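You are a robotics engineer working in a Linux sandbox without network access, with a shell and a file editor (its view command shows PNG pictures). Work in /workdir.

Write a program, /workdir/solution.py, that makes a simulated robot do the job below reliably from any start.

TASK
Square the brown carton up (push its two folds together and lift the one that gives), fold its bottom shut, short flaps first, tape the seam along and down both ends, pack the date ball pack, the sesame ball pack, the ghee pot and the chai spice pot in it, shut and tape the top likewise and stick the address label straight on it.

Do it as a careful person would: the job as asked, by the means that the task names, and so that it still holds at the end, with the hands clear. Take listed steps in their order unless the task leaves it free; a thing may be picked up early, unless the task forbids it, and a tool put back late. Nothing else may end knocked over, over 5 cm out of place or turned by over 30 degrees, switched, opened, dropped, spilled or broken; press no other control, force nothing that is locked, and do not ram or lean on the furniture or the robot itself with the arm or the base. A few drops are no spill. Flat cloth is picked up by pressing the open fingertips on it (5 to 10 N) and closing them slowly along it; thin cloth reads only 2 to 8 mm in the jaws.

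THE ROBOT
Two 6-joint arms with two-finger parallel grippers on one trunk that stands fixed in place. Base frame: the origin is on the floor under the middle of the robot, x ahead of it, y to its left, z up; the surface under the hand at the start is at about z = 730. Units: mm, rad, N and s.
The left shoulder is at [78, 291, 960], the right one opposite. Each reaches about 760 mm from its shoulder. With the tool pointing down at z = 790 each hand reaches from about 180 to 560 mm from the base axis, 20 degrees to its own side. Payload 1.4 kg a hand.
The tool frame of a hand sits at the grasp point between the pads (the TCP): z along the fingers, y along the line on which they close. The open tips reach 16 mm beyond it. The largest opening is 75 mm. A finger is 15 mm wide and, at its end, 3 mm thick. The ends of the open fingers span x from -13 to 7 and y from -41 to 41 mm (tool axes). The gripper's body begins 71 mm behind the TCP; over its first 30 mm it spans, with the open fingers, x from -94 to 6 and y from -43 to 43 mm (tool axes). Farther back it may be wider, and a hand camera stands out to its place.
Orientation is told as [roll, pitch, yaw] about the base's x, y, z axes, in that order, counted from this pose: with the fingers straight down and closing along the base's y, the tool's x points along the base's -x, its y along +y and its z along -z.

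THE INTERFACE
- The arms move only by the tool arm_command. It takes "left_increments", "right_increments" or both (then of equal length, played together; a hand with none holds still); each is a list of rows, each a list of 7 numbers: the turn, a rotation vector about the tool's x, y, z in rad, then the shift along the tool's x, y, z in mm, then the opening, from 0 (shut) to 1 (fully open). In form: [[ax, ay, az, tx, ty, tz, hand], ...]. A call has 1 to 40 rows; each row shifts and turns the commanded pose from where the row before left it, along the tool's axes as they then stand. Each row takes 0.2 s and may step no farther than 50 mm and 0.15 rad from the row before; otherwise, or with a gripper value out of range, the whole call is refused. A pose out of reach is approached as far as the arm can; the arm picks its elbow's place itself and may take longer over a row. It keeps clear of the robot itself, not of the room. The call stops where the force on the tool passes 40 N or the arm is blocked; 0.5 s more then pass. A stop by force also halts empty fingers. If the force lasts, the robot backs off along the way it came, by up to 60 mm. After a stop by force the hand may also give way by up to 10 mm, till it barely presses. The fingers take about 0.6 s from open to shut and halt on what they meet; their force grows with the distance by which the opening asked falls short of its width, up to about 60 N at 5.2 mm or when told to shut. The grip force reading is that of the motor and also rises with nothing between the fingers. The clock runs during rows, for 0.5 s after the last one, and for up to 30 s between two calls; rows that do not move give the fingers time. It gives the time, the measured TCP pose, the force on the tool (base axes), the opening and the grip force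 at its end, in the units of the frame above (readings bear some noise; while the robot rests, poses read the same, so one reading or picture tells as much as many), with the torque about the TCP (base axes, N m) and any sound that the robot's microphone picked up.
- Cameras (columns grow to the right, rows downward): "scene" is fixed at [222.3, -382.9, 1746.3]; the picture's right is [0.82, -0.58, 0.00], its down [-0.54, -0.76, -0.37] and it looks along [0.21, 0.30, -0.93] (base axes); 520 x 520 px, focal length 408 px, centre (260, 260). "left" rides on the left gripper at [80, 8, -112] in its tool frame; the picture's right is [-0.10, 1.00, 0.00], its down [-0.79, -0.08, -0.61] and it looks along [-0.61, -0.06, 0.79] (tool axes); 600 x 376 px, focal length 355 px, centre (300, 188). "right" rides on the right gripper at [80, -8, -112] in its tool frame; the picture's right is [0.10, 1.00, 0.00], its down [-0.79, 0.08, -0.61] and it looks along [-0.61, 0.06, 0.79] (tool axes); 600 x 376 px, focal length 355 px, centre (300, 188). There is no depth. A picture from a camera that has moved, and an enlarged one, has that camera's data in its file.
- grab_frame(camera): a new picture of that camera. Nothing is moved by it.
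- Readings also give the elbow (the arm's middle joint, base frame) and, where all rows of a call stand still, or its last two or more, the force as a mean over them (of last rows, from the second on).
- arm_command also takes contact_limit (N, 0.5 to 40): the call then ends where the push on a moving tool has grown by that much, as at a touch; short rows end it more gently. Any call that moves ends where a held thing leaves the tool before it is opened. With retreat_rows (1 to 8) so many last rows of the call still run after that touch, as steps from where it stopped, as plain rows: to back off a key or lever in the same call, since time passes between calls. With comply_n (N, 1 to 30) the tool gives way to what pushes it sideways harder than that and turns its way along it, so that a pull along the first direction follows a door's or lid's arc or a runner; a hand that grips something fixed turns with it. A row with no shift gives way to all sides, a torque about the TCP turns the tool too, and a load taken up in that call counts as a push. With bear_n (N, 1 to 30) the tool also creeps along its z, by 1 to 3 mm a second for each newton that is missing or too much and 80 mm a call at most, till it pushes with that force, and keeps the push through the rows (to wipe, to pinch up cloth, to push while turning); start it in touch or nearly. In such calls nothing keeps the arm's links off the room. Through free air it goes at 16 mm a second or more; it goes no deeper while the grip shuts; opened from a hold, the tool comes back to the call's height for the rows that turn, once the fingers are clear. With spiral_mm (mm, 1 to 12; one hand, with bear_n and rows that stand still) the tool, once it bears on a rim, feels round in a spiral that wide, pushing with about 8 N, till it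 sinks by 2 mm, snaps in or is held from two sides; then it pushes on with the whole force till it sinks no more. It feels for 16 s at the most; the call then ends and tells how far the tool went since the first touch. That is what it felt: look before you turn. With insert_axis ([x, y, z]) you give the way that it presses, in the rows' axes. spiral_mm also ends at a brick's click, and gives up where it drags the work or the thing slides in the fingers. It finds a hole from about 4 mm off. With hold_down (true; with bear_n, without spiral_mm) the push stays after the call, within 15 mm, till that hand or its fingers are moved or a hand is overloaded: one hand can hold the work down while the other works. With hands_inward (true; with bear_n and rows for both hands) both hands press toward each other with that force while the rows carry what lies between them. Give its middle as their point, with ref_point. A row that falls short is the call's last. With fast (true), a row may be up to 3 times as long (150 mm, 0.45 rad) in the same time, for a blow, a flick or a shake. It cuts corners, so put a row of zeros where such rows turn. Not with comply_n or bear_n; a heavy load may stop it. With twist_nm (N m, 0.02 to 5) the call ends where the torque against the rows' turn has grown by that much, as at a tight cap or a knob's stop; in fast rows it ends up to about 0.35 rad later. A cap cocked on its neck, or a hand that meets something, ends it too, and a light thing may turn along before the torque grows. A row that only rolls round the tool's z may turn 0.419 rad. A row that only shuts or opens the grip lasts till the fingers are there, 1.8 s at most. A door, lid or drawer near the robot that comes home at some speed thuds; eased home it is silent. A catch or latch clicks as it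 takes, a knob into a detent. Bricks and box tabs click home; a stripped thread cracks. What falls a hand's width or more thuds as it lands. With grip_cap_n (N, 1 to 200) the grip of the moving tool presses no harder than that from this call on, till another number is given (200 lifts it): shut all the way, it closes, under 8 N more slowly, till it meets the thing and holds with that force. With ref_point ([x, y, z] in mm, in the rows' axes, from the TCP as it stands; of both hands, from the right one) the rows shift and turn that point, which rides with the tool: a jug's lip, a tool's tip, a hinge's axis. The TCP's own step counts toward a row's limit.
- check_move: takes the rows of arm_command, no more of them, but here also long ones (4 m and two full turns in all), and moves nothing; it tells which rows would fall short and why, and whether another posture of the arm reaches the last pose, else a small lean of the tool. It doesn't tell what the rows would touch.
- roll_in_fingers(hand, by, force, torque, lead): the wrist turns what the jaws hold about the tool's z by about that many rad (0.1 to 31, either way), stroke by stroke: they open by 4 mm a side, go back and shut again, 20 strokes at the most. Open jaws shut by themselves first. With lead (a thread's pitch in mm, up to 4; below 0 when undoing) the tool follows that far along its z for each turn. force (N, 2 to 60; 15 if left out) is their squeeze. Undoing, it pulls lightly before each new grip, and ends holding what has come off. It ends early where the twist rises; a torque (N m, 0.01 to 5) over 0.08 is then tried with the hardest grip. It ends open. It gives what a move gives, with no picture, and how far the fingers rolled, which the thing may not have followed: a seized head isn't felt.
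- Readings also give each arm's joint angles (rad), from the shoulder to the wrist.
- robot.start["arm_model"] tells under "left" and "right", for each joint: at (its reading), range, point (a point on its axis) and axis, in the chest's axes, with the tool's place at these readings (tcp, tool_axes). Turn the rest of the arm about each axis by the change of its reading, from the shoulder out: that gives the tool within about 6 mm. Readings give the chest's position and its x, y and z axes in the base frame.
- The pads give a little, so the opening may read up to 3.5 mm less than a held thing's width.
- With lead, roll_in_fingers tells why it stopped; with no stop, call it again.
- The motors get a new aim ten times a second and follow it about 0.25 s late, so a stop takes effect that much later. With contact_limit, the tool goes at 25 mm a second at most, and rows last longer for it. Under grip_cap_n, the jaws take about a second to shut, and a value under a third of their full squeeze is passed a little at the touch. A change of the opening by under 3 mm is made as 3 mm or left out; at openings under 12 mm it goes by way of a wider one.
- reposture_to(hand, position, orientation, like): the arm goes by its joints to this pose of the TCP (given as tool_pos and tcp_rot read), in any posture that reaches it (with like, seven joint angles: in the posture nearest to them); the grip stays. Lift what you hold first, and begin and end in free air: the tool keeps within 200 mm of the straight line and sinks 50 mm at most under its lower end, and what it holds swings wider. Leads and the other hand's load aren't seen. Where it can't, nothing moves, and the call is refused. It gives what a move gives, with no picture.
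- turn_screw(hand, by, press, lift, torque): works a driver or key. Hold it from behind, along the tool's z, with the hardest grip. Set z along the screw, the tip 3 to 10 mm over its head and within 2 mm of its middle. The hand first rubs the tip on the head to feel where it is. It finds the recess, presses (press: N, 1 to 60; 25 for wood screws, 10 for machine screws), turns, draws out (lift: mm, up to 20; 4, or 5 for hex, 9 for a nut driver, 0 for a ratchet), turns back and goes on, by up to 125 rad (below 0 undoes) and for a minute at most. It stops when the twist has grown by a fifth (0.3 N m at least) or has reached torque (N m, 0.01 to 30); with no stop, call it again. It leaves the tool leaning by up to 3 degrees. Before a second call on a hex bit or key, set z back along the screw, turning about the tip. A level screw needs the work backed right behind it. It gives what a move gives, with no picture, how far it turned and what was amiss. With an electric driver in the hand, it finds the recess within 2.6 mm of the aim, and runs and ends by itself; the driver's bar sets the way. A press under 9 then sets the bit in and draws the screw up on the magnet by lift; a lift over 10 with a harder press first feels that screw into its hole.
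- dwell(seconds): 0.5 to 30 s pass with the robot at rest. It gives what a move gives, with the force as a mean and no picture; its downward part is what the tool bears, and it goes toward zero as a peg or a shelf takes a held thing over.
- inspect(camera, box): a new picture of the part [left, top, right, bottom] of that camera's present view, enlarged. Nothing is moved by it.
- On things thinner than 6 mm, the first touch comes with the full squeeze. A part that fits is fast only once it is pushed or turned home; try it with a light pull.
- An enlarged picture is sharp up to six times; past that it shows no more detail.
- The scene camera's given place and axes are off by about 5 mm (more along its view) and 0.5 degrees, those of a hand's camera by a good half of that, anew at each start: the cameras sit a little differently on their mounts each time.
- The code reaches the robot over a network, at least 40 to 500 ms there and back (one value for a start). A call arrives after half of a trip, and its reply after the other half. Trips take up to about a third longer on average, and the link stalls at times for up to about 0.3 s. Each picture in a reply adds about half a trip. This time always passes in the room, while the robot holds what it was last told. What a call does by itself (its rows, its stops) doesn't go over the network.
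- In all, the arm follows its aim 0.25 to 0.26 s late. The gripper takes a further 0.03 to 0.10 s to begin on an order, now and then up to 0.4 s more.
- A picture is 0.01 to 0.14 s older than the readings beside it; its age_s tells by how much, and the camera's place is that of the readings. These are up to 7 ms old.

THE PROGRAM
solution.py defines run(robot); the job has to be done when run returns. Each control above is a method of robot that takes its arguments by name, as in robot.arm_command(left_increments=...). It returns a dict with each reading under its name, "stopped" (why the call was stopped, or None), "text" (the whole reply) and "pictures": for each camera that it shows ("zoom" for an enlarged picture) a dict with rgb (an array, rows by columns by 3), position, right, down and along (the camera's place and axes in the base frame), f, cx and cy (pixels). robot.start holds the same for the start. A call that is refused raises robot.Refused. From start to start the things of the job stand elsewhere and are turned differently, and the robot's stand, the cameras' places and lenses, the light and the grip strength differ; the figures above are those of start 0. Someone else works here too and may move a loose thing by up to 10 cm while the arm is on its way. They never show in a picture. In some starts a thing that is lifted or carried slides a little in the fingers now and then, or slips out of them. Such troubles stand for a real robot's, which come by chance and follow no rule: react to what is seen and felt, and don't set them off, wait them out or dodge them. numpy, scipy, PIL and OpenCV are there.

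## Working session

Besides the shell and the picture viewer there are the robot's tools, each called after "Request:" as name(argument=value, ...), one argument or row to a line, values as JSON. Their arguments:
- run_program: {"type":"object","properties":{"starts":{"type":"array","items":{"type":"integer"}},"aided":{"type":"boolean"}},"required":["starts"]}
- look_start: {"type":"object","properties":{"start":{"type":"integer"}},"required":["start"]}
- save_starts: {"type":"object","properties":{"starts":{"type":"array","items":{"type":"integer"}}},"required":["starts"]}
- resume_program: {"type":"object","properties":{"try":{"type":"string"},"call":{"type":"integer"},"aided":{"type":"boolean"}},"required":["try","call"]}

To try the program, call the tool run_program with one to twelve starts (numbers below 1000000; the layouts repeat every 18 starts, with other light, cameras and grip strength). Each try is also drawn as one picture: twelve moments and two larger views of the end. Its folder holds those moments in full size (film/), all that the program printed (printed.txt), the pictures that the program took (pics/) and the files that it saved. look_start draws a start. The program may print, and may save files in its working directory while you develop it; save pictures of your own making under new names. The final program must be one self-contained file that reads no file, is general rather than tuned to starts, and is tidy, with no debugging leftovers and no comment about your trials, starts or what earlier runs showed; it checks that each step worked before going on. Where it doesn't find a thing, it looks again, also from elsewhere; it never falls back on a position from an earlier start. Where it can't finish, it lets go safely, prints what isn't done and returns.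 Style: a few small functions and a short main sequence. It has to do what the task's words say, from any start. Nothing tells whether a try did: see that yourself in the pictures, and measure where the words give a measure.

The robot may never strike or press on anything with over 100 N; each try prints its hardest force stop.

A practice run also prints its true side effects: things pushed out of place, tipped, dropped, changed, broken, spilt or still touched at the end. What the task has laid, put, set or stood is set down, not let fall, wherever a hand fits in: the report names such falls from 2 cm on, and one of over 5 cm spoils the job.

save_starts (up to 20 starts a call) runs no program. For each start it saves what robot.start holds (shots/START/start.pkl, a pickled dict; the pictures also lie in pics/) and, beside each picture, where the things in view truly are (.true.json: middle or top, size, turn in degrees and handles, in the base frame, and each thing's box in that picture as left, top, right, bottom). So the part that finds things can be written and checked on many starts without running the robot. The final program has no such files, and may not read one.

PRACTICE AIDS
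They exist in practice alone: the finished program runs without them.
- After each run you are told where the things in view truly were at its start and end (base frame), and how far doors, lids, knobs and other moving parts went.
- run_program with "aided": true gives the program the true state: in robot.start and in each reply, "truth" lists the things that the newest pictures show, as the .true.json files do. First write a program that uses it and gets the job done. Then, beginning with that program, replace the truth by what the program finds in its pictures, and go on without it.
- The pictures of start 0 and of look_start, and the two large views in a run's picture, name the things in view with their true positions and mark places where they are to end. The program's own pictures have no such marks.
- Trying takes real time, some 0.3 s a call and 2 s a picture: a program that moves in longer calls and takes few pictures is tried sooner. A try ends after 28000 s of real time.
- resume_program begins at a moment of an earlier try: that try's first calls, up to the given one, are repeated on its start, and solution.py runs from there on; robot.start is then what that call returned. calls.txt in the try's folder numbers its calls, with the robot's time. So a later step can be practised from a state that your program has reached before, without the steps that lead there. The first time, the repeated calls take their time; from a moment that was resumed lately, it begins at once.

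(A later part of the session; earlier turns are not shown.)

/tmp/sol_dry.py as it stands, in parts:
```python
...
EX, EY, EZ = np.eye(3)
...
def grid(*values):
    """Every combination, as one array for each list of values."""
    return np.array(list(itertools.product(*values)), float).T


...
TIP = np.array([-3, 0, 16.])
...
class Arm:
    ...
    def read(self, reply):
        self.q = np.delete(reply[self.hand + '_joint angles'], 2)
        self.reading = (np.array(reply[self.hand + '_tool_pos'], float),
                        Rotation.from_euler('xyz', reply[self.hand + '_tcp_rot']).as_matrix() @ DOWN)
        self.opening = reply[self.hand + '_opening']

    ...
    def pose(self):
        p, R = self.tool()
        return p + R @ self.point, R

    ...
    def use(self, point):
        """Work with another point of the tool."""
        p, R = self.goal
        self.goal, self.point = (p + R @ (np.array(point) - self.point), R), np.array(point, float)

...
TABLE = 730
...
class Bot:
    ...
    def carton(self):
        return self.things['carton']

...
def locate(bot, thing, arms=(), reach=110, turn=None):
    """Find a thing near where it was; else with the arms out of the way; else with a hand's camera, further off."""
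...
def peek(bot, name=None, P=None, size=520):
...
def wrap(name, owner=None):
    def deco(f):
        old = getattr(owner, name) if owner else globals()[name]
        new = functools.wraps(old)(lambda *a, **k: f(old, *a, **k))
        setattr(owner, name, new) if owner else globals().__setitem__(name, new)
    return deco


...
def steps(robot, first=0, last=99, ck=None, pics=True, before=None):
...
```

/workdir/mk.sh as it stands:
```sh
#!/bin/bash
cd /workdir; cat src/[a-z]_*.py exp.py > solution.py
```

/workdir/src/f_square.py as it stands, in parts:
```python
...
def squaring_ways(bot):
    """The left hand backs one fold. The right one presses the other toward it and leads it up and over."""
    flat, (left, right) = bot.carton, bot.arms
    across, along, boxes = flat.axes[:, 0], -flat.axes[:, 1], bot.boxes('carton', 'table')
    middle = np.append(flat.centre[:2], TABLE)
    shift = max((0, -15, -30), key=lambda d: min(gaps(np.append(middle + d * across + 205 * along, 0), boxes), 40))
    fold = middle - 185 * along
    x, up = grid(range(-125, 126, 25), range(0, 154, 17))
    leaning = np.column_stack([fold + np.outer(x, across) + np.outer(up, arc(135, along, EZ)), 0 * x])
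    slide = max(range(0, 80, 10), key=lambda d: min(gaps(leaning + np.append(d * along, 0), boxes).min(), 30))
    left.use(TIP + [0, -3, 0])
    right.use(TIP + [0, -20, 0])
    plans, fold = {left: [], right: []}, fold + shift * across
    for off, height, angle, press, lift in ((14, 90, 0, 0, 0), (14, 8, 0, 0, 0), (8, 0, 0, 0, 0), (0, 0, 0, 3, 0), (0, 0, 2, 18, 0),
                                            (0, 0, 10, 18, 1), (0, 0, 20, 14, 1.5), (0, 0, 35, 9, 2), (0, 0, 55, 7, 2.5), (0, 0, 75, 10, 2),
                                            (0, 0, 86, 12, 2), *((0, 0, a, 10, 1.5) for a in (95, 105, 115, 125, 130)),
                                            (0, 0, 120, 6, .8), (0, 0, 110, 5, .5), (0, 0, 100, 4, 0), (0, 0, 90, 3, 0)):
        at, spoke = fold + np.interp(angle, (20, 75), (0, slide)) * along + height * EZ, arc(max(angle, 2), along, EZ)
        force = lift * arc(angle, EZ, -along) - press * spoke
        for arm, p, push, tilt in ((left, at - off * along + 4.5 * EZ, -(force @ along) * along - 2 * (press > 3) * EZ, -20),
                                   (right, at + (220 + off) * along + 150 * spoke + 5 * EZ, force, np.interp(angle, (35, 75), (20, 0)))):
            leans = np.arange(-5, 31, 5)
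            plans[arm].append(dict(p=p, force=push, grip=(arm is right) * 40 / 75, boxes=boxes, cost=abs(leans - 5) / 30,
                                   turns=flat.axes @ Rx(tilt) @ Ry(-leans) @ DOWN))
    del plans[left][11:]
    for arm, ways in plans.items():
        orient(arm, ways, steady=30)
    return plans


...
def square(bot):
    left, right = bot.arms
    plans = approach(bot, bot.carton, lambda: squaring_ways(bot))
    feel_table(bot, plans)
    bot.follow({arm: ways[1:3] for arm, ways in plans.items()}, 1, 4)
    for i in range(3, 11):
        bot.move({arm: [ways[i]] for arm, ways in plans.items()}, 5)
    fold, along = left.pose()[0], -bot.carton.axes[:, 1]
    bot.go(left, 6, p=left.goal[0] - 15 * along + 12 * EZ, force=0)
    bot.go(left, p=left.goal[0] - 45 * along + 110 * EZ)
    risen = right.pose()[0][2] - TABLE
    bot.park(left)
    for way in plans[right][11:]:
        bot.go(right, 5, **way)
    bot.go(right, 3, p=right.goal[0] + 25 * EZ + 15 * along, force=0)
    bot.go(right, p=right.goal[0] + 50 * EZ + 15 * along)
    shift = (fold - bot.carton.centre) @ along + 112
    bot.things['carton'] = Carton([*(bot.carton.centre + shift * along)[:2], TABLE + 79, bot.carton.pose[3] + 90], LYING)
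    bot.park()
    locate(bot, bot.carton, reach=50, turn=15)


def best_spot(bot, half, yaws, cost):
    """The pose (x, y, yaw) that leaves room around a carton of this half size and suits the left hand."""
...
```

Request:
run_program(
  starts=[8],
  aided=true,
)

```text
start 8: the program ran to its end; ended at 434 s after 167 calls; force stops 0; side effects: none; picture: runs/063_start8/film.png
truly, at the start (base frame, mm): brown carton middle [397.0, -88.0, 732.0], turned -104.0 degrees; date ball pack middle [422.0, 142.0, 761.0], turned -153.0 degrees; brown carton inside top [354.0, -77.0, 808.0], turned -104.0 degrees; sesame ball pack middle [383.0, 217.0, 761.0], turned -153.0 degrees; ghee pot middle [380.0, 322.0, 763.0], turned -153.0 degrees; chai spice pot middle [300.0, 281.0, 761.0], turned -153.0 degrees; address label middle [612.0, 22.0, 805.0], turned -66.0 degrees; order board middle [376.0, 231.0, 736.0], turned -153.0 degrees; brown carton front bottom flap middle [311.0, -66.0, 732.0], turned to 0.0 degrees (shut 90.0, open 0.0); brown carton left bottom flap middle [323.0, -33.0, 738.0], turned to 0.0 degrees (shut 90.0, open 0.0); brown carton left wall middle [405.0, -54.0, 738.0], turned to 2.0 degrees (shut 90.0, open 0.0); brown carton back bottom flap middle [273.0, -211.0, 741.0], turned to 0.0 degrees (shut 90.0, open 0.0); brown carton back wall middle [360.0, -233.0, 741.0], turned to 178.0 degrees (shut 90.0, open 0.0); brown carton left top flap middle [488.0, -75.0, 738.0], turned to 0.0 degrees (shut 90.0, open 0.0); brown carton front top flap middle [483.0, -110.0, 732.0], turned to 0.0 degrees (shut 90.0, open 0.0); brown carton back top flap middle [446.0, -255.0, 741.0], turned to 0.0 degrees (shut 90.0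, open 0.0)
truly, at the end (base frame, mm): brown carton middle [386.0, -124.0, 732.0], turned -102.0 degrees; date ball pack middle [422.0, 142.0, 761.0], turned -153.0 degrees; brown carton inside top [342.0, -114.0, 808.0], turned -102.0 degrees; sesame ball pack middle [383.0, 217.0, 761.0], turned -153.0 degrees; ghee pot middle [380.0, 322.0, 763.0], turned -153.0 degrees; chai spice pot middle [300.0, 281.0, 761.0], turned -153.0 degrees; address label middle [612.0, 22.0, 805.0], turned -66.0 degrees; order board middle [376.0, 231.0, 736.0], turned -153.0 degrees; brown carton right bottom flap middle [264.0, -285.0, 750.0], turned to -0.0 degrees (shut 90.0, open 0.0)
truly, parts that move: brown carton front bottom flap turns from 90 (shut) to 0 (open) degrees: 0 at the start, 0 to 0.1 on the way, 0.1 at the end; brown carton left bottom flap turns from 90 (shut) to 0 (open) degrees: 0 at the start, 0 to 0 on the way, 0 at the end; brown carton left wall turns from 90 (shut) to 0 (open) degrees: 2 at the start, 2 to 68.8 on the way, 14 at the end; brown carton back bottom flap turns from 90 (shut) to 0 (open) degrees: 0 at the start, 0 to 0 on the way, 0 at the end; brown carton back wall turns from 90 (shut) to 0 (open) degrees: 178 at the start, 111.2 to 178 on the way, 166 at the end; brown carton left top flap turns from 90 (shut) to 0 (open) degrees: 0 at the start, 0 to 0 on the way, 0 at the end; brown carton front top flap turns from 90 (shut) to 0 (open) degrees: 0 at the start, 0 to 0.2 on the way, 0.2 at the end; brown carton back top flap turns from 90 (shut) to 0 (open) degrees: 0 at the start, 0 to 0 on the way, 0 at the end
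  [-0.2  0.6 -0.6  4.  -1.7 -0.7] [ 6.2 -5.6 -2.4] [-0.2 -0.9]
  see 72 leafle sure 3.4 [ 607 -282  730    0] moved [ 2  4  0 -1]
  see 73 label sure 3.2 [604  21 805  24] moved [2 4 0 0] true-seen [8 1 0] -0
  see 74 date b sure 2.0 [414 140 761  27] moved [0 4 0 0] true-seen [8 2 0] -0
  see 75 sesame sure 1.8 [374 216 761  27] moved [-2  4  0  0] true-seen [9 1 0] -0
  see 76 carton sure 2.9 [ 370 -162  740  -14] moved [-50  68   0 -14]
  see 77 tape g sure 2.3 [ 389 -494  759    0] moved [-31  56   0   0]
  see 78 board sure 3.5 [368 229 736  27] moved [-26  50   0  27] true-seen [8 2 0] -0
  see 79 ghee p sure 4.2 [371 321 763   0] moved [-23 142   0   0] true-seen [9 1 0] 27
  see 80 chai s sure 3.2 [290 280 761   0] moved [-104  102    0    0] true-seen [10  1  0] 27
#0 find the things @0 t200 cpu 29 m 0.15 s 999 g 20 
  T 81 s0 [('', ([397.0, -88.0, 732.0], -104.0))]
  see 88 carton sure 2.3 [ 368 -162  740  -14] moved [-1  0  0  0]
  T 88  [('', ([397.0, -88.0, 732.0], -104.0)), ('left', 2.0)]
  see 125 carton sure 1.0 [ 343 -133  809   77] moved [-35 -10   0   1]
#1 square the carton @81 t296 cpu 5 m 0.21 s 22 g 64 
#2 choose @126 t296 cpu 0 m 9.00 s 999 g 999 
  see 133 carton sure 0.8 [ 344 -131  809   77] moved [ 1  2  0 -1] NOT FOUND
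  T 133  c[ 370 -192  743] d[-52 -39 -66] r[37 -1 -1] w15.1 up[0 -0 0 0] dn[0 ? 0 0]
  see 136 carton sure 1.2 [ 212 -338  809   89] moved [-132 -205    0   12]
  see 143 carton sure 0.9 [ 309 -222  809   78] moved [ 98 116   0 -11] NOT FOUND
  T 143  c[ 367 -207  742] d[ 133 -154  -67] r[ 16   5 -16] w14.0 up[0 -0 0 0] dn[? -0 ? 0]
  see 146 carton sure 1.1 [ 307 -255  809   78] moved [ 96  83   0 -11]
  see 153 carton sure 0.6 [ 322 -228  809   78] moved [15 26  0  0] NOT FOUND
  T 153  c[ 372 -190  753] d[ 77 -50 -56] r[21 -6  3] w14.0 up[0 -0 0 0] dn[0 ? 0 ?]
  see 156 carton sure 1.2 [ 212 -338  809   90] moved [-96 -83   0  12]
  see 163 carton sure 0.8 [ 311 -215  809   78] moved [ 99 122   0 -12] NOT FOUND
  T 163  c[ 367 -207  742] d[ 132 -155  -67] r[ 16   5 -16] w14.0 up[0 -0 0 0] dn[? -0 ? 0]
  see 166 carton sure 1.1 [ 307 -255  809   78] moved [ 96  82   0 -11]
  FAILED the carton does not stay in its place ['lay_ready:1130', 'drag:1122', 'lead:1110', 'approach:846']
    166  l [284.4 400.8 970.7] e [ 2.4 -2.7  0.7] [-0.  -0.2 -0.1] F [-0.3  0.3 -0.7] o 0.0
    166  r [ -30.2 -528.3  968.8] e [ 1.6 -1.2 -1.2] [ 0.5 -0.5  0.4] F [-0.2 -0.   0.8] o 0.0
#3 lay ready @126 t432 cpu 43 m 0.25 s 999 g 20
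```

```bash
cd /workdir; head -20 runs/063_start8/printed.txt; ls runs/063_start8; cat /tmp/dry_all.txt
```

```text
  see 3 leafle sure 3.5 [ 605 -285  730    0] moved [ 105 -155    0    0]
  see 4 label sure 2.9 [603  16 805  24] moved [103 146   0  24] true-seen [9 6 0] 0
  see 5 date b sure 1.7 [414 136 761  28] moved [-86 266   0  28] true-seen [8 6 0] -1
  see 6 sesame sure 2.3 [376 213 761  28] moved [-124  343    0   28] true-seen [7 4 0] -1
  cal [35, 23] rms 0.47
      [-0.4  0.3  0.4  3.7 -1.6  1.5] [ 8.1  3.1 -1.1] [ 0.3 -0.9]
      [-0.2  0.6 -0.6  4.  -1.7 -0.7] [ 6.2 -5.6 -2.4] [-0.2 -0.9]
  see 72 leafle sure 3.4 [ 607 -282  730    0] moved [ 2  4  0 -1]
  see 73 label sure 3.2 [604  21 805  24] moved [2 4 0 0] true-seen [8 1 0] -0
  see 74 date b sure 2.0 [414 140 761  27] moved [0 4 0 0] true-seen [8 2 0] -0
  see 75 sesame sure 1.8 [374 216 761  27] moved [-2  4  0  0] true-seen [9 1 0] -0
  see 76 carton sure 2.9 [ 370 -162  740  -14] moved [-50  68   0 -14]
  see 77 tape g sure 2.3 [ 389 -494  759    0] moved [-31  56   0   0]
  see 78 board sure 3.5 [368 229 736  27] moved [-26  50   0  27] true-seen [8 2 0] -0
  see 79 ghee p sure 4.2 [371 321 763   0] moved [-23 142   0   0] true-seen [9 1 0] 27
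  see 80 chai s sure 3.2 [290 280 761   0] moved [-104  102    0    0] true-seen [10  1  0] 27
#0 find the things @0 t200 cpu 29 m 0.15 s 999 g 20 
  T 81 s0 [('', ([397.0, -88.0, 732.0], -104.0))]
  see 88 carton sure 2.3 [ 368 -162  740  -14] moved [-1  0  0  0]
  T 88  [('', ([397.0, -88.0, 732.0], -104.0)), ('left', 2.0)]
calls.txt
ck0.pkl
ck1.pkl
ck2.pkl
ck3.pkl
film
film.png
fit125.jpg
fit133.jpg
fit136.jpg
fit143.jpg
fit146.jpg
fit153.jpg
fit156.jpg
fit163.jpg
fit166.jpg
fit3.jpg
fit4.jpg
fit5.jpg
fit6.jpg
fit72.jpg
fit73.jpg
fit74.jpg
fit75.jpg
fit76.jpg
fit77.jpg
fit78.jpg
fit79.jpg
fit80.jpg
fit88.jpg
pics
printed.txt
s0.png
s1.png
s3.png
solution.py
```

View /workdir/runs/063_start8/film.png

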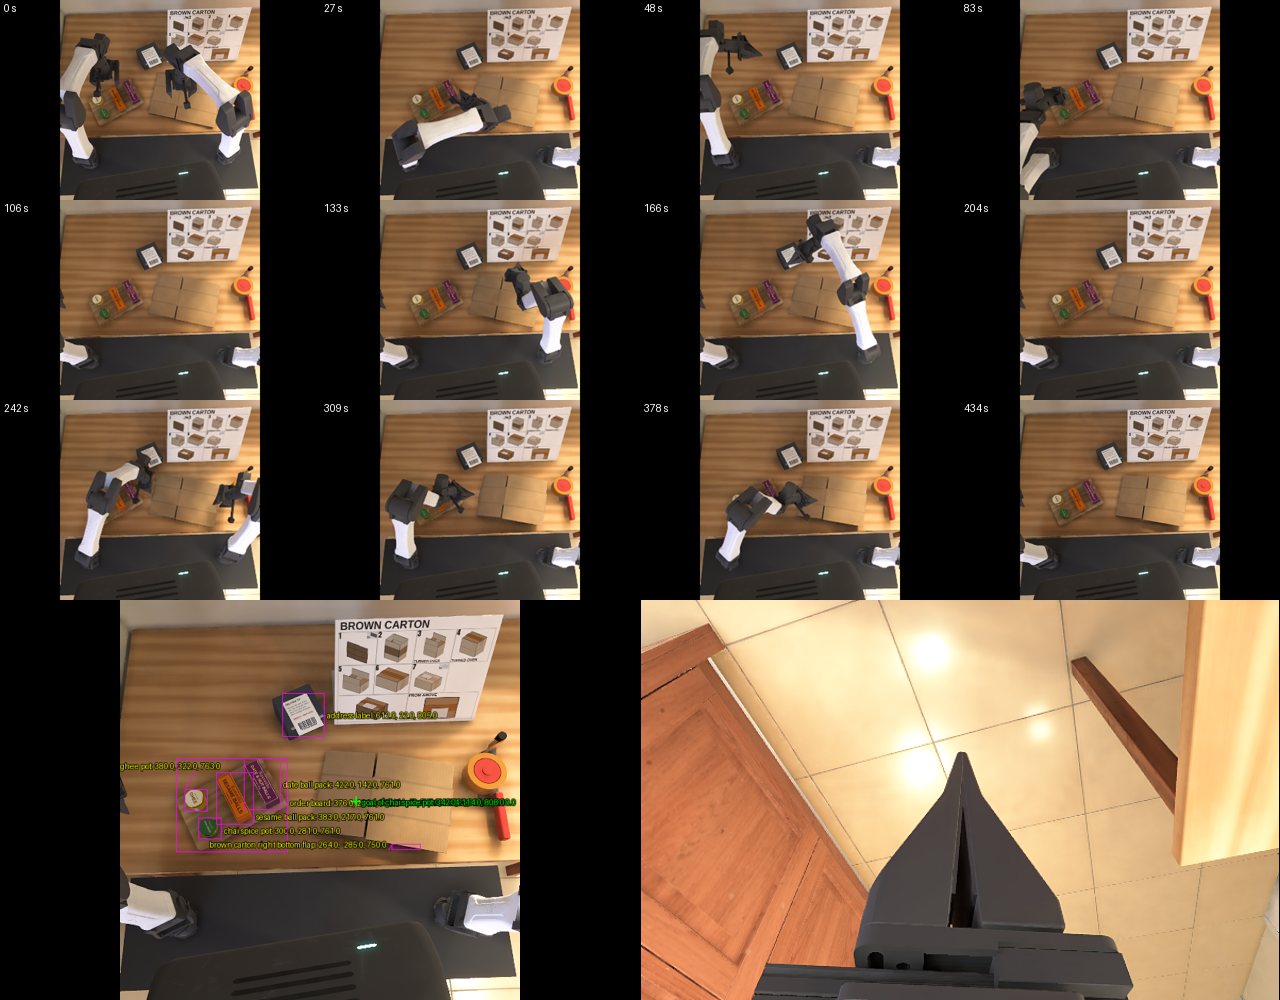

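```bash
cd /workdir; pgrep -af dry.py; cat /tmp/dry_all.txt; sed -n '/^def run/,$p' runs/021_start8/solution.py; sed -n '/^def run/,$p' runs/022_start8/solution.py; cat runs/022_start8/printed.txt | cut -c1-200 | head -60
```

```text
def run(robot):
    b = Bot(robot, OFF8); l, r = b.L, b.R
    G = Rz(-14); u = G @ [0, -1, 0]; A = np.array([397, -88, 730.]) - 110 * u; C = A + 370 * u; B = A + 220 * u + 4 * ez
    RL = G @ Rx(-20) @ Ry(-10) @ R0; RR = lambda t: G @ Rx(t) @ R0
    l.use([-3, -3, 16]); r.use([-3, -20, 16])
    b.play({l: [dict(p=A - 12 * u + 90 * ez, R=RL, g=0)], r: [dict(p=C + 12 * u + 90 * ez, R=RR(20), g=40 / 75)]})
    b.play({l: [dict(p=A - 12 * u + 12 * ez)], r: [dict(p=C + 12 * u + 20 * ez)]}); b.settle(l, r)
    b.play({l: [dict(p=A - 8 * u + 4.5 * ez)], r: [dict(p=C + 8 * u + 10.5 * ez)]}, step=4); b.settle(l, r); b.show(l); b.show(r)
    b.play({l: [dict(p=A + 4.5 * ez, F=3 * u)], r: [dict(p=C + 10.5 * ez, F=-3 * u)]}, step=3); b.show(l); b.show(r)
    def at(t, fr, ft, tilt=20, left=True):
        c, s = arc(t); rad = c * u + s * ez; tan = -s * u + c * ez; F = -fr * rad + ft * tan
        o = {r: [dict(p=B + 150 * rad + ez, F=F, R=RR(tilt))]}
        if left: o[l] = [dict(F=-2 * ez - (F @ u) * u)]
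        return o
    for t, fr, ft, tl in ((2, 18, 0, 20), (10, 18, 1, 20), (20, 14, 1.5, 20), (35, 9, 2, 20), (55, 7, 2.5, 10), (75, 10, 3, 0)):
        b.play(at(t, fr, ft, tl), step=5); b.show(l); b.show(r)
        if t in (10, 35, 75): look(b, name=f'a{t}', tag=t)
    b.keep()
def run(robot):
    b = Bot(robot, OFF8); b.restore('/workdir/runs/021_start8/st17.pkl'); l, r = b.L, b.R
    G = Rz(-13); u = G @ [0, -1, 0]; A = np.array([399, -83, 730.]) - 110 * u; B = A + 220 * u + 4 * ez
    def at(t, fr, ft):
        c, s = arc(t); rad = c * u + s * ez; tan = -s * u + c * ez; F = -fr * rad + ft * tan
        return {r: [dict(p=B + 150 * rad + ez, F=F)]}
    b.play(at(86, 12, 2)); b.go(l, A - 15 * u + 15 * ez, F=0, step=6); b.go(l, A - 60 * u + 90 * ez); b.go(l, [300, 250, 950]); b.show(r)
    for t in (95, 105, 115, 125, 130):
        b.play(at(t, 10, 1.5), step=5); b.show(r)
    look(b, name='a', tag=t); b.keep()
    for t, fr, ft in ((120, 6, .8), (110, 5, .5), (100, 4, 0), (90, 3, 0)):
        b.play(at(t, fr, ft), step=5); b.show(r)
    look(b, tag=t)
    b.go(r, r.des[0] + 25 * ez + 15 * u, F=0, step=3); b.go(r, r.des[0] + 50 * ez + 15 * u); look(b, name='b', tag='free')
    robot.dwell(seconds=10); b.n += 1; look(b, tag='10 s'); b.keep()
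21  r [ 375.1 -185.9  885.5] e [ 3.2 14.4  0.9] [ 4.2 -1.1  0.3] F [  1.6   0.5 -12.4] o 40.6
22  r [ 381.1 -162.7  883.2] e [ 4.  14.7 -1.2] [ 4.1 -0.8  0.2] F [ 0.9 -1.9 -9.7] o 40.6
23  r [ 387.  -141.   877.1] e [ 4.  11.4 -2.8] [ 3.3 -0.4 -0.1] F [ 0.6 -3.1 -9.2] o 40.6
24  r [ 385.6 -127.9  859.7] e [ -2.9   0.5 -11.3] [0.5 1.2 0.4] F [ 0.2 -3.4 -5.3] o 40.2
25  r [ 385.5 -126.4  850.1] e [ -8.1 -20.   -7.8] [-3.6  2.5  0.4] F [-0.1 -2.  -6.4] o 40.2
26  r [ 386.5 -125.   850.9] e [ -9.4 -28.8   1. ] [-5.1  2.8  0.4] F [-0.1 -1.6 -9.7] o 39.8
  T 130 C[387, -124, 732] y-102 t0 bB0 bT-1 bW45 fB0 fT0 lW135 rB-0 rT-0 rW135
KEPT 27
28  r [ 386.2 -129.2  851.1] e [ -5.  -12.1 -13.8] [-3.3  2.   0.1] F [ 0.1 -0.3 -0.4] o 40.2
29  r [ 382.3 -146.7  864.1] e [ -3.4  -6.5 -11.8] [-2.2  1.3 -0.1] F [ 0.1 -0.  -0.1] o 40.2
30  r [ 379.2 -166.1  874.4] e [-0.9 -1.3 -8.3] [-0.9  0.9  0.1] F [ 0.2 -0.3 -0.6] o 40.2
31  r [ 373.6 -187.1  881.5] e [-0.6  3.1 -3.5] [ 0.3  0.8 -0.1] F [ 0.6 -0.4 -2. ] o 40.2
  T 90 C[387, -124, 732] y-102 t0 bB0 bT-1 bW71 fB0 fT0 lW109 rB-0 rT-0 rW109
  T free C[387, -124, 732] y-102 t0 bB0 bT-1 bW91 fT0 lT1 lW89 rB-0 rW89
  T 10 s C[387, -124, 732] y-102 t0 bB0 bT-1 bW91 fT0 lT1 lW89 rB-0 rW89
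KEPT 37
```

```bash
cd /workdir; cat > exp.py <<'EOF'


@wrap('move', Bot)
def _(old, bot, plans, *a, **k):
    r = old(bot, plans, *a, **k)
    if 96 < bot.robot.n < 124 and bot.right in plans: peek(bot, f'q{bot.robot.n}', (380, -180, 780), 520)
    return r


def run(robot):
    global VERBOSE
    VERBOSE = 2
    steps(robot, 1, 1, '063_start8/ck1.pkl')
EOF
./mk.sh
```

```text
(no output)
```

Request:
resume_program(
  try="063_start8",
  call=81,
  aided=true,
)

```text
start 8: the program ran to its end; ended at 305 s after 61 calls; force stops 0; side effects: none; picture: runs/064_start8/film.png
truly, at the start (base frame, mm): brown carton middle [397.0, -88.0, 732.0], turned -104.0 degrees; date ball pack middle [422.0, 142.0, 761.0], turned -153.0 degrees; brown carton inside top [354.0, -77.0, 808.0], turned -104.0 degrees; sesame ball pack middle [383.0, 217.0, 761.0], turned -153.0 degrees; ghee pot middle [380.0, 322.0, 763.0], turned -153.0 degrees; chai spice pot middle [300.0, 281.0, 761.0], turned -153.0 degrees; address label middle [612.0, 22.0, 805.0], turned -66.0 degrees; order board middle [376.0, 231.0, 736.0], turned -153.0 degrees; brown carton front bottom flap middle [311.0, -66.0, 732.0], turned to 0.0 degrees (shut 90.0, open 0.0); brown carton left bottom flap middle [323.0, -33.0, 738.0], turned to 0.0 degrees (shut 90.0, open 0.0); brown carton left wall middle [405.0, -54.0, 738.0], turned to 2.0 degrees (shut 90.0, open 0.0); brown carton back bottom flap middle [273.0, -211.0, 741.0], turned to 0.0 degrees (shut 90.0, open 0.0); brown carton back wall middle [360.0, -233.0, 741.0], turned to 178.0 degrees (shut 90.0, open 0.0); brown carton left top flap middle [488.0, -75.0, 738.0], turned to 0.0 degrees (shut 90.0, open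 0.0); brown carton front top flap middle [483.0, -110.0, 732.0], turned to 0.0 degrees (shut 90.0, open 0.0); brown carton back top flap middle [446.0, -255.0, 741.0], turned to 0.0 degrees (shut 90.0, open 0.0)
truly, at the end (base frame, mm): brown carton middle [382.0, -133.0, 732.0], turned -103.0 degrees; date ball pack middle [422.0, 142.0, 761.0], turned -153.0 degrees; brown carton inside top [338.0, -123.0, 808.0], turned -103.0 degrees; sesame ball pack middle [383.0, 217.0, 761.0], turned -153.0 degrees; ghee pot middle [380.0, 322.0, 763.0], turned -153.0 degrees; chai spice pot middle [300.0, 281.0, 761.0], turned -153.0 degrees; address label middle [612.0, 22.0, 805.0], turned -66.0 degrees; order board middle [376.0, 231.0, 736.0], turned -153.0 degrees; brown carton right bottom flap middle [259.0, -289.0, 761.0], turned to -0.0 degrees (shut 90.0, open 0.0); brown carton back bottom flap middle [265.0, -247.0, 794.0], turned to 0.0 degrees (shut 90.0, open 0.0)
truly, parts that move: brown carton front bottom flap turns from 90 (shut) to 0 (open) degrees: 0 at the start, 0 to 0.1 on the way, 0.1 at the end; brown carton left bottom flap turns from 90 (shut) to 0 (open) degrees: 0 at the start, 0 to 0 on the way, 0 at the end; brown carton left wall turns from 90 (shut) to 0 (open) degrees: 2 at the start, 2 to 69.4 on the way, 23 at the end; brown carton back bottom flap turns from 90 (shut) to 0 (open) degrees: 0 at the start, 0 to 0 on the way, 0 at the end; brown carton back wall turns from 90 (shut) to 0 (open) degrees: 178 at the start, 110.6 to 178 on the way, 157 at the end; brown carton left top flap turns from 90 (shut) to 0 (open) degrees: 0 at the start, 0 to 0 on the way, 0 at the end; brown carton front top flap turns from 90 (shut) to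 0 (open) degrees: 0 at the start, 0 to 0.2 on the way, 0.2 at the end; brown carton back top flap turns from 90 (shut) to 0 (open) degrees: 0 at the start, 0 to 0 on the way, 0 at the end
8 q117 [('', ([395.0, -96.0, 732.0], -105.0)), ('left', 32.4)]
    119  l [404.3 -10.4 732.5] e [ 2.9 15.2 -2. ] [ 2.5 -0.3  0.2] F [-1.8 -9.5 -4.3] o 0.0
    119  r [ 329.4 -315.   853. ] e [ 0.9  7.8 -6.1] [1.9 0.6 0.4] F [ 1.1  4.  -0.2] o 40.2
  T 120 q119 [('', ([389.0, -115.0, 732.0], -104.0)), ('left', 51.5)]
    121  l [404.2 -15.1 732.6] e [ 8.8 35.2 -1.9] [ 5.7 -0.7  1.1] F [ -2.1 -11.8  -7.2] o 0.0
    121  r [ 334.9 -292.4  872.3] e [ 1.1  9.3 -8.9] [ 2.9  0.3 -0. ] F [ 1.   2.4 -3.7] o 40.2
  T 122 q121 [('', ([389.0, -118.0, 732.0], -104.0)), ('left', 63.8)]
    123  l [403.3 -14.5 731.7] e [ 7.9 35.8 -2.7] [ 6.4 -0.1  1.5] F [ -1.4 -10.5  -7.1] o 0.0
    123  r [ 338.4 -278.   880.2] e [-2.1 -3.9 -5.7] [-0.3  1.1  0.3] F [ 1.5  3.3 -8.6] o 39.4
  T 124 q123 [('', ([389.0, -118.0, 732.0], -104.0)), ('left', 69.4)]
    125  l [404.  -13.  734.1] e [  5.   22.7 -12.4] [ 4.8 -0.8  1.3] F [-1.8 -3.6  1.4] o 0.0
    126  l [408.6   7.1 847.8] e [-1.1 -0.8 -8.7] [0.5 0.7 0.1] F [-0.1  0.7  2. ] o 0.0
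    127  l [280.4 400.9 971. ] e [-1.6 -2.6  1. ] [-0.3  0.1 -0.1] F [ 0.   0.3 -0.7] o 0.0
    128  r [ 345.  -246.4  870.4] e [ -1.1   4.9 -15.3] [ 1.   1.4 -0.1] F [ 0.1 -0.3 -1.1] o 39.8
    129  r [ 345.1 -231.4  864.2] e [ -7.1  -5.1 -16.9] [-1.2  2.8  0.3] F [ 0.2 -0.2 -0.5] o 39.8
    130  r [ 345.8 -217.   856. ] e [-12.3 -14.5 -16.1] [-3.2  3.4  0.1] F [-0.  -0.5 -0.8] o 39.8
    131  r [ 344.3 -206.2  844.3] e [-19.2 -25.7 -14.8] [-5.6  4.8  0.2] F [ 0.1 -0.4 -1.2] o 39.8
    132  r [ 344.4 -201.4  836.4] e [-21.6 -31.1 -14.7] [-6.9  5.6  0.3] F [ 0.2 -0.2 -1. ] o 39.8
    133  r [ 351.2 -203.2  852.6] e [ -9.6 -12.1 -13.5] [-3.6  3.4  0. ] F [0.3 0.3 0.8] o 39.8
    134  r [ 351.5 -219.4  866.9] e [ -3.7  -5.3 -10.3] [-2.1  1.9 -0.1] F [0.  0.2 0.1] o 39.8
    135  r [ 346.6 -241.8  874.9] e [-2.6 -3.2 -9.1] [-1.1  1.4 -0.1] F [-0.   0.2  0.8] o 39.8
    136  r [ 343.9 -262.6  880.7] e [ 1.   1.4 -5.5] [-0.4  0.7  0.3] F [ 0.1  0.3 -0.6] o 39.8
    137  r [ 341.1 -276.3  906.4] e [ 1.6  2.2 -4.8] [-0.3  0.6  0. ] F [-0.1  0.2  1.9] o 39.8
    138  r [ 340.  -292.1  958.7] e [ 4.2  1.  -2.6] [-0.2  0.5 -0. ] F [0.  0.2 0.7] o 39.8
    139  r [ -31.4 -529.   970.6] e [ 0.3 -1.8  0.6] [-0.   0.3  0.2] F [ 0.2  0.1 -0.6] o 39.8
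  see 140 carton sure 1.0 [ 339 -138  809   76] moved [-38 -15   0   0] NOT FOUND
  see 141 carton sure 1.5 [ 576 -175  809   91] moved [199 -51   0  15]
#1 square the carton @81 t302 cpu 9 m 0.21 s 22 g 64 
END 2 @ 142
```

```bash
cd /workdir; head -42 runs/064_start8/printed.txt | cut -c1-150; ls runs/064_start8/q*; cat runs/021_start8/printed.txt | cut -c1-150
```

```text
    82  l [419.2  31.  826.7] e [0.5 0.7 2.2] [ 0.2 -0.1 -0.1] F [ 0.1 -0.7 -0.8] o 0.0
    83  r [ 320.6 -356.4  833.2] e [ 0.2 -1.2  2.9] [-0.1  0.2 -0.3] F [ 0.6  0.5 -2.7] o 40.2
    84  l [419.7  29.6 825.6] e [ 1.1 -0.7  1.1] [ 0.1 -0.3 -0. ] F [-0.1 -0.7 -0.8] o 0.0
    84  r [ 318.9 -355.   830.7] e [-1.4  0.3  0.4] [-0.   0.3 -0.1] F [ 0.6  0.5 -2.3] o 40.2
    85  l [416.6  30.8 822.3] e [-2.1  0.5 -2.2] [ 0.3  0.5 -0. ] F [ 0.2 -0.5 -0.1] o 0.0
    85  r [ 319.7 -354.9  830.2] e [-0.7  0.3 -0.1] [ 0.3 -0.2  0.3] F [ 0.4  0.3 -1.9] o 40.2
  see 88 carton sure 2.2 [ 368 -162  740  -14] moved [-2  0  0  1]
  T 88  [('', ([397.0, -88.0, 732.0], -104.0)), ('left', 2.0)]
    89  l [413.5  31.6 743.9] e [-1.9  0.3  1.4] [-0.   0.1 -0.1] F [ 0.  -0.8 -1.2] o 0.0
    89  r [ 318.6 -354.2  748.3] e [-2.1  0.9  0.1] [ 0.3 -0.2  0.1] F [ 0.2  0.3 -2.1] o 40.2
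    90  l [413.5  31.3 741.7] e [-1.9 -0.  -0.8] [-0.1  0.3 -0.2] F [ 0.1 -0.5 -0.8] o 0.0
    90  r [ 318.9 -354.   746.7] e [-1.7  1.2 -1.6] [0.3 0.1 0.1] F [-0.  -0.1 -0.4] o 40.2
    91  l [415.8  31.8 743.3] e [0.4 0.6 0.8] [-0.1  0.   0. ] F [ 0.1 -0.8 -1.4] o 0.0
    91  r [ 318.4 -354.5  747. ] e [-2.2  0.6 -1.2] [0.1 0.3 0.1] F [-0.  -0.1  0.3] o 40.2
    92  l [415.4  31.2 742.6] e [-0.  -0.1  0.1] [-0.2  0.1 -0. ] F [ 0.1 -0.7 -1.4] o 0.0
    92  r [ 319.7 -355.   748.1] e [-1.   0.2 -0.1] [0.1 0.3 0.1] F [ 0.1 -0.1 -0. ] o 40.2
    93  l [411.   32.  732.3] e [-4.4  0.8  1.8] [ 0.8  0.7 -0. ] F [ 1.  -1.5 -7. ] o 0.0
    93  r [ 319.7 -358.3  735.2] e [-0.9 -3.1 -1. ] [-1.3  0.3  0.1] F [ 0.7  0.5 -4.6] o 55.8
    94  l [413.7  33.3 736.6] e [-1.7  2.  -5.8] [0.5 0.7 0.4] F [ 0.1 -0.1  0.4] o 0.0
    94  r [ 321.4 -355.4  747.4] e [ 0.8 -0.2 -2. ] [-0.4  0.4  0.2] F [ 0.  -0.1  2.1] o 39.8
    95  l [412.4  32.4 735.7] e [-3.   1.1 -6.8] [0.7 0.7 0.2] F [0.1 0.1 1.1] o 0.0
    95  r [ 321.8 -355.6  747.9] e [ 1.2 -0.4 -1.6] [-0.5  0.3  0.2] F [ 0.  -0.   1.7] o 39.8
    96  l [413.8  30.8 741.1] e [-1.7 -0.5 -1.4] [0.1 0.1 0.1] F [-0.   0.4  1.3] o 0.0
    96  r [ 321.  -354.9  749.2] e [ 0.4  0.3 -0.3] [-0.1  0.2  0.1] F [ 0.1 -0.1  1.6] o 39.8
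    97  l [414.8  32.2 741.1] e [-0.6  0.9 -1.3] [0.1 0.1 0.4] F [-0.2  0.5  1.5] o 0.0
    97  r [ 321.  -355.4  750.2] e [ 0.3 -0.2  0.8] [-0.1  0.1  0. ] F [0.3 0.1 0.7] o 39.8
  T 98 q97 [('', ([397.0, -88.0, 732.0], -104.0)), ('left', 2.0)]
    99  l [414.3  30.8 741.8] e [-1.1 -0.5 -0.6] [ 0.1 -0.  -0.2] F [-0.2  0.6  1.9] o 0.0
    99  r [ 320.2 -353.7  750. ] e [-0.4  1.5  0.5] [-0.1  0.2  0.2] F [0.3 0.1 0.9] o 39.8
  T 100 q99 [('', ([397.0, -88.0, 732.0], -104.0)), ('left', 2.0)]
    101  l [416.   26.  740.1] e [2.  0.6 5.7] [-0.2 -0.4 -0.2] F [-0.1 -0.6 -0.6] o 0.0
    101  r [ 321.5 -351.6  745.2] e [-0.6 -2.2  3.7] [ 0.1 -0.5 -0.3] F [ 0.6  0.9 -3.2] o 39.8
  T 102 q101 [('', ([397.0, -88.0, 732.0], -104.0)), ('left', 2.0)]
    103  l [415.2  24.8 736.7] e [ 1.3 -0.6  2.2] [-0.2 -0.3 -0.2] F [-0.1 -0.6 -0.7] o 0.0
    103  r [ 321.  -349.8  741.7] e [-1.1 -0.5  0.2] [ 0.1 -0.5 -0.3] F [ 0.1  0.7 -2.2] o 39.8
  T 104 q103 [('', ([397.0, -88.0, 732.0], -104.0)), ('left', 2.0)]
    105  l [414.9  24.9 736.1] e [ 0.9 -0.5  1.6] [-0.1 -0.2 -0.1] F [-0.2 -0.7 -1. ] o 0.0
    105  r [ 321.1 -348.3  741.3] e [-0.9  1.  -0.2] [ 0.2  0.2 -0. ] F [ 0.2  0.5 -1.8] o 39.8
  T 106 q105 [('', ([397.0, -88.0, 732.0], -104.0)), ('left', 2.0)]
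    107  l [414.3  24.6 734.5] e [ 0.4 -0.8  0. ] [-0.1  0.2  0.1] F [-0.  -0.6 -0.9] o 0.0
    107  r [ 321.7 -348.5  741.8] e [-0.4  0.8  0.3] [ 0.2  0.2 -0. ] F [ 0.2  0.4 -2.1] o 39.8
  T 108 q107 [('', ([397.0, -88.0, 732.0], -104.0)), ('left', 2.0)]
runs/064_start8/q101.png
runs/064_start8/q103.png
runs/064_start8/q105.png
runs/064_start8/q107.png
runs/064_start8/q109.png
runs/064_start8/q111.png
runs/064_start8/q113.png
runs/064_start8/q115.png
runs/064_start8/q117.png
runs/064_start8/q119.png
runs/064_start8/q121.png
runs/064_start8/q123.png
runs/064_start8/q97.png
runs/064_start8/q99.png
7  l [427.3  27.2 735.1] e [1.8 0.7 0.6] [-0.1  0.2  0.4] F [ 0.3 -0.7 -1.6] o 0.0
7  r [ 332.  -346.9  740.6] e [-0.1  1.1  0.1] [ 0.2 -0.   0.1] F [ 0.   0.2 -1.5] o 40.2
8  l [422.3  13.2 737.5] e [-1.3 -5.5  3. ] [-1.1  0.3 -0.4] F [-0.2 -2.4 -1. ] o 0.0
8  r [ 333.7 -336.7  740.3] e [-0.4  3.6 -0.2] [ 1.  0. -0.] F [ 0.5  2.1 -0.3] o 40.2
9  l [425.8  17.1 733.7] e [ 2.2 -1.7 -0.8] [-0.1 -0.6 -0.8] F [ -4.8 -17.3  -0.7] o 0.0
9  r [ 332.2 -340.9  739.5] e [-1.9 -0.7 -0.7] [0.1 0.5 0.3] F [ 4.6 17.8 -0.7] o 41.3
10  l [425.7  17.5 734. ] e [ 2.1 -1.3 -0.5] [-0.  -0.7 -0.8] F [ -4.8 -17.4  -0.8] o 0.0
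10  r [ 331.8 -339.1  755.2] e [-2.9 -1.1 -5.8] [0.1 0.4 0.3] F [ 4.  16.9  1.4] o 41.3
  T 10 C[397, -82, 732] y-103 t0 bB0 bT0 bW172 fB0 fT0 lB0 lT0 lW8 rB-0
12  l [422.1  16.7 732.5] e [-1.5 -2.  -2. ] [-0.4  0.3 -0.5] F [ -3.2 -12.7  -1.1] o 0.0
12  r [ 335.9 -333.9  779.1] e [-0.4 -2.4 -7.2] [-0.2 -0.2  0.2] F [ 2.6 12.7  1. ] o 41.0
13  l [420.4  16.3 732. ] e [-3.2 -2.4 -2.5] [-0.5  0.6 -0.4] F [-1.8 -7.4 -1.2] o 0.0
13  r [ 342.3 -315.1  815.6] e [ 1.7 -1.2 -5.4] [-0.  -0.1  0.3] F [ 1.7  7.7 -0.6] o 40.6
  T 35 C[399, -82, 732] y-103 t0 bB0 bT0 bW148 fB0 fT0 lB0 lT0 lW32 rB-0
15  l [419.7  17.  731.7] e [-3.9 -1.8 -2.8] [-0.3  1.  -0.2] F [-0.8 -5.3 -1.5] o 0.0
15  r [ 351.2 -280.6  854.9] e [ 1.7 -2.4 -2.9] [-0.1 -0.3 -0. ] F [ 1.4  6.  -3.2] o 40.6
16  l [419.7  15.6 732.3] e [-3.9 -3.2 -2.2] [-0.4  0.9 -0.4] F [-0.7 -4.6 -1.4] o 0.0
16  r [ 368.2 -213.   883.9] e [ 7.2 19.4  4. ] [ 4.9 -1.7  0.1] F [  2.    2.4 -11.1] o 40.6
  T 75 C[399, -83, 733] y-103 t1 bB0 bT0 bW96 fT0 lB0 lT0 lW84 rB-0 rW84
KEPT 17
```

```bash
cd /workdir; python3 - <<'EOF'
import re
s=open('src/f_square.py').read()
a=s.index("    x, up = grid(range(-125"); b=s.index("    left.use(TIP + [0, -3, 0])")
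s=s[:a]+s[b:]
s=s.replace("fold + np.interp(angle, (20, 75), (0, slide)) * along + height * EZ","fold + height * EZ")
s=s.replace("    shift = (fold - bot.carton.centre) @ along + 112\n","    shift = (fold - bot.carton.centre) @ along + 112 + 30\n")
s=s.replace("    risen = right.pose()[0][2] - TABLE\n","")
s=s.replace("locate(bot, bot.carton, reach=50, turn=15)\n\n\ndef best","locate(bot, bot.carton, reach=60, turn=15)\n\n\ndef best")
open('src/f_square.py','w').write(s)
EOF
cat > exp.py <<'EOF'


def run(robot):
    steps(robot, 1, 15, '063_start8/ck1.pkl')
EOF
./mk.sh; cat /tmp/dry_all.txt
```

```text
(no output)
```

Request:
resume_program(
  try="063_start8",
  call=81,
  aided=true,
)

```text
start 8: the program ran to its end; ended at 424 s after 113 calls; force stops 0; side effects: none; picture: runs/065_start8/film.png
truly, at the start (base frame, mm): brown carton middle [397.0, -88.0, 732.0], turned -104.0 degrees; date ball pack middle [422.0, 142.0, 761.0], turned -153.0 degrees; brown carton inside top [354.0, -77.0, 808.0], turned -104.0 degrees; sesame ball pack middle [383.0, 217.0, 761.0], turned -153.0 degrees; ghee pot middle [380.0, 322.0, 763.0], turned -153.0 degrees; chai spice pot middle [300.0, 281.0, 761.0], turned -153.0 degrees; address label middle [612.0, 22.0, 805.0], turned -66.0 degrees; order board middle [376.0, 231.0, 736.0], turned -153.0 degrees; brown carton front bottom flap middle [311.0, -66.0, 732.0], turned to 0.0 degrees (shut 90.0, open 0.0); brown carton left bottom flap middle [323.0, -33.0, 738.0], turned to 0.0 degrees (shut 90.0, open 0.0); brown carton left wall middle [405.0, -54.0, 738.0], turned to 2.0 degrees (shut 90.0, open 0.0); brown carton back bottom flap middle [273.0, -211.0, 741.0], turned to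 0.0 degrees (shut 90.0, open 0.0); brown carton back wall middle [360.0, -233.0, 741.0], turned to 178.0 degrees (shut 90.0, open 0.0); brown carton left top flap middle [488.0, -75.0, 738.0], turned to 0.0 degrees (shut 90.0, open 0.0); brown carton front top flap middle [483.0, -110.0, 732.0], turned to 0.0 degrees (shut 90.0, open 0.0); brown carton back top flap middle [446.0, -255.0, 741.0], turned to 0.0 degrees (shut 90.0, open 0.0)
truly, at the end (base frame, mm): brown carton middle [420.0, -37.0, 732.0], turned -69.0 degrees; date ball pack middle [422.0, 142.0, 761.0], turned -153.0 degrees; brown carton inside top [378.0, -52.0, 808.0], turned -69.0 degrees; sesame ball pack middle [364.0, 251.0, 761.0], turned -152.0 degrees; address label middle [612.0, 22.0, 805.0], turned -66.0 degrees; brown carton back wall middle [452.0, -122.0, 855.0], turned to 127.3 degrees (shut 90.0, open 0.0); brown carton back bottom flap middle [369.0, -153.0, 855.0], turned to 0.0 degrees (shut 90.0, open 0.0); brown carton back top flap middle [535.0, -91.0, 855.0], turned to -0.2 degrees (shut 90.0, open 0.0); brown carton left wall middle [397.0, 25.0, 795.0], turned to 52.7 degrees (shut 90.0, open 0.0); brown carton left top flap middle [476.0, 55.0, 794.0], turned to 0.8 degrees (shut 90.0, open 0.0); brown carton right bottom flap middle [395.0, -213.0, 792.0], turned to -0.0 degrees (shut 90.0, open 0.0); brown carton left bottom flap middle [318.0, -6.0, 793.0], turned to 2.7 degrees (shut 90.0, open 0.0); brown carton front bottom flap middle [337.0, -68.0, 732.0], turned to 0.0 degrees (shut 90.0, open 0.0); brown carton front top flap middle [503.0, -6.0, 732.0], turned to 1.0 degrees (shut 90.0, open 0.0); label feeder middle [636.0, 32.0, 767.0], turned -66.0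 degrees; order board middle [376.0, 231.0, 736.0], turned -153.0 degrees
truly, parts that move: brown carton front bottom flap turns from 90 (shut) to 0 (open) degrees: 0 at the start, -5.3 to 0.1 on the way, 0 at the end; brown carton left bottom flap turns from 90 (shut) to 0 (open) degrees: 0 at the start, 0 to 15.4 on the way, 2.7 at the end; brown carton left wall turns from 90 (shut) to 0 (open) degrees: 2 at the start, 2 to 135 on the way, 52.7 at the end; brown carton back bottom flap turns from 90 (shut) to 0 (open) degrees: 0 at the start, 0 to 0 on the way, 0 at the end; brown carton back wall turns from 90 (shut) to 0 (open) degrees: 178 at the start, 45 to 178 on the way, 127.3 at the end; brown carton left top flap turns from 90 (shut) to 0 (open) degrees: 0 at the start, 0 to 4.4 on the way, 0.8 at the end; brown carton front top flap turns from 90 (shut) to 0 (open) degrees: 0 at the start, 0 to 1 on the way, 1 at the end; brown carton back top flap turns from 90 (shut) to 0 (open) degrees: 0 at the start, -0.2 to 0 on the way, -0.2 at the end
  see 88 carton sure 2.2 [ 369 -163  740  -14] moved [0 0 0 0]
  T 88  [('', ([397.0, -88.0, 732.0], -104.0)), ('left', 2.0)]
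  see 125 carton sure 2.4 [ 373 -137  809   77] moved [ -6 -16   0   1]
#1 square the carton @81 t298 cpu 5 m 0.21 s 21 g 64 
#2 choose @126 t298 cpu 1 m 9.00 s 999 g 999 
  see 133 carton sure 1.8 [ 373 -137  809   77] moved [0 0 0 0]
  T 133  c[ 383 -131  809] d[ 8 -8  0] r[ 1  0 -1] w86.9 up[0 -0 0 0] dn[1 -0 ? -0]
  see 149 carton sure 2.3 [403 -67 809 108] moved [ 3 -7  0 -1]
  T 149  c[386  10 704] d[  79   -9 -105] r[66 22  0] w86.9 up[0 ? ? ?] dn[1 ? ? ?]
       date  [ 92  88 -75] y9 t0
#3 lay ready @126 t346 cpu 10 m 0.24 s 11 g 21 
  T 150 s3 c[386  10 704] d[  79   -9 -105] r[66 22  0] w86.9 up[0 ? ? ?] dn[1 ? ? ?]
       date  [ 92  88 -75] y9 t0
  see 157 carton sure 2.2 [403 -67 809 108] moved [ 0  0  0 -1]
  T 157  c[409 -60 809] d[ 4 -8  0] r[1 0 0] w86.9 up[0 -0 0 0] dn[? -0 ? -0]
       addre [  16    6 -218] y6 t0
#4 crease left @150 t406 cpu 5 m 0.03l[270  62 816] s -5l[319 -30 794] g 26 
  T 189 s4 c[436 -82 789] d[-25 -27 -20] r[10  7  1] w52.7 up[3 -0 0 0] dn[1 ? ? -0]
       addre [  46  -17 -199] y6 t0
  !! 191 left hand out of reach, approached as far as the arm can: row 7 (row 7: the arm would meet the other arm; short by 11.0 mm and 0.0 rad)
  !! 192 left hand out of reach, approached as far as the arm can: row 1 (row 1: the arm would meet the other arm; short by 11.0 mm and 0.0 rad)
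  !! 193 left hand out of reach, approached as far as the arm can: row 1 (row 1: the arm would meet the other arm; short by 9.0 mm and 0.0 rad)
  FAILED the left arm is held up ['crease_short_flap:1206', 'approach:839', 'start:725', 'travel:720']
    193  l [419.3  39.3 945.2] e [0. 0. 0.] [0. 0. 0.] F [-0.   0.1  0.1] o 52.3
    193  r [ 411.6 -113.4  935.3] e [-0.2 -2.3 -2.4] [-0.4  0.1  0.2] F [-0.3  0.2  0.9] o 51.9
#5 crease right @189 t424 cpu 4 m 0.29 s 999 g -59l[404   3 938] <<<
  T 194 s5 c[438 -86 791] d[-29 -28 -18] r[8 3 3] w52.7 up[3 -0 ? 0] dn[1 0 ? -0]
       addre [  42   -8 -200] y4 t0
```

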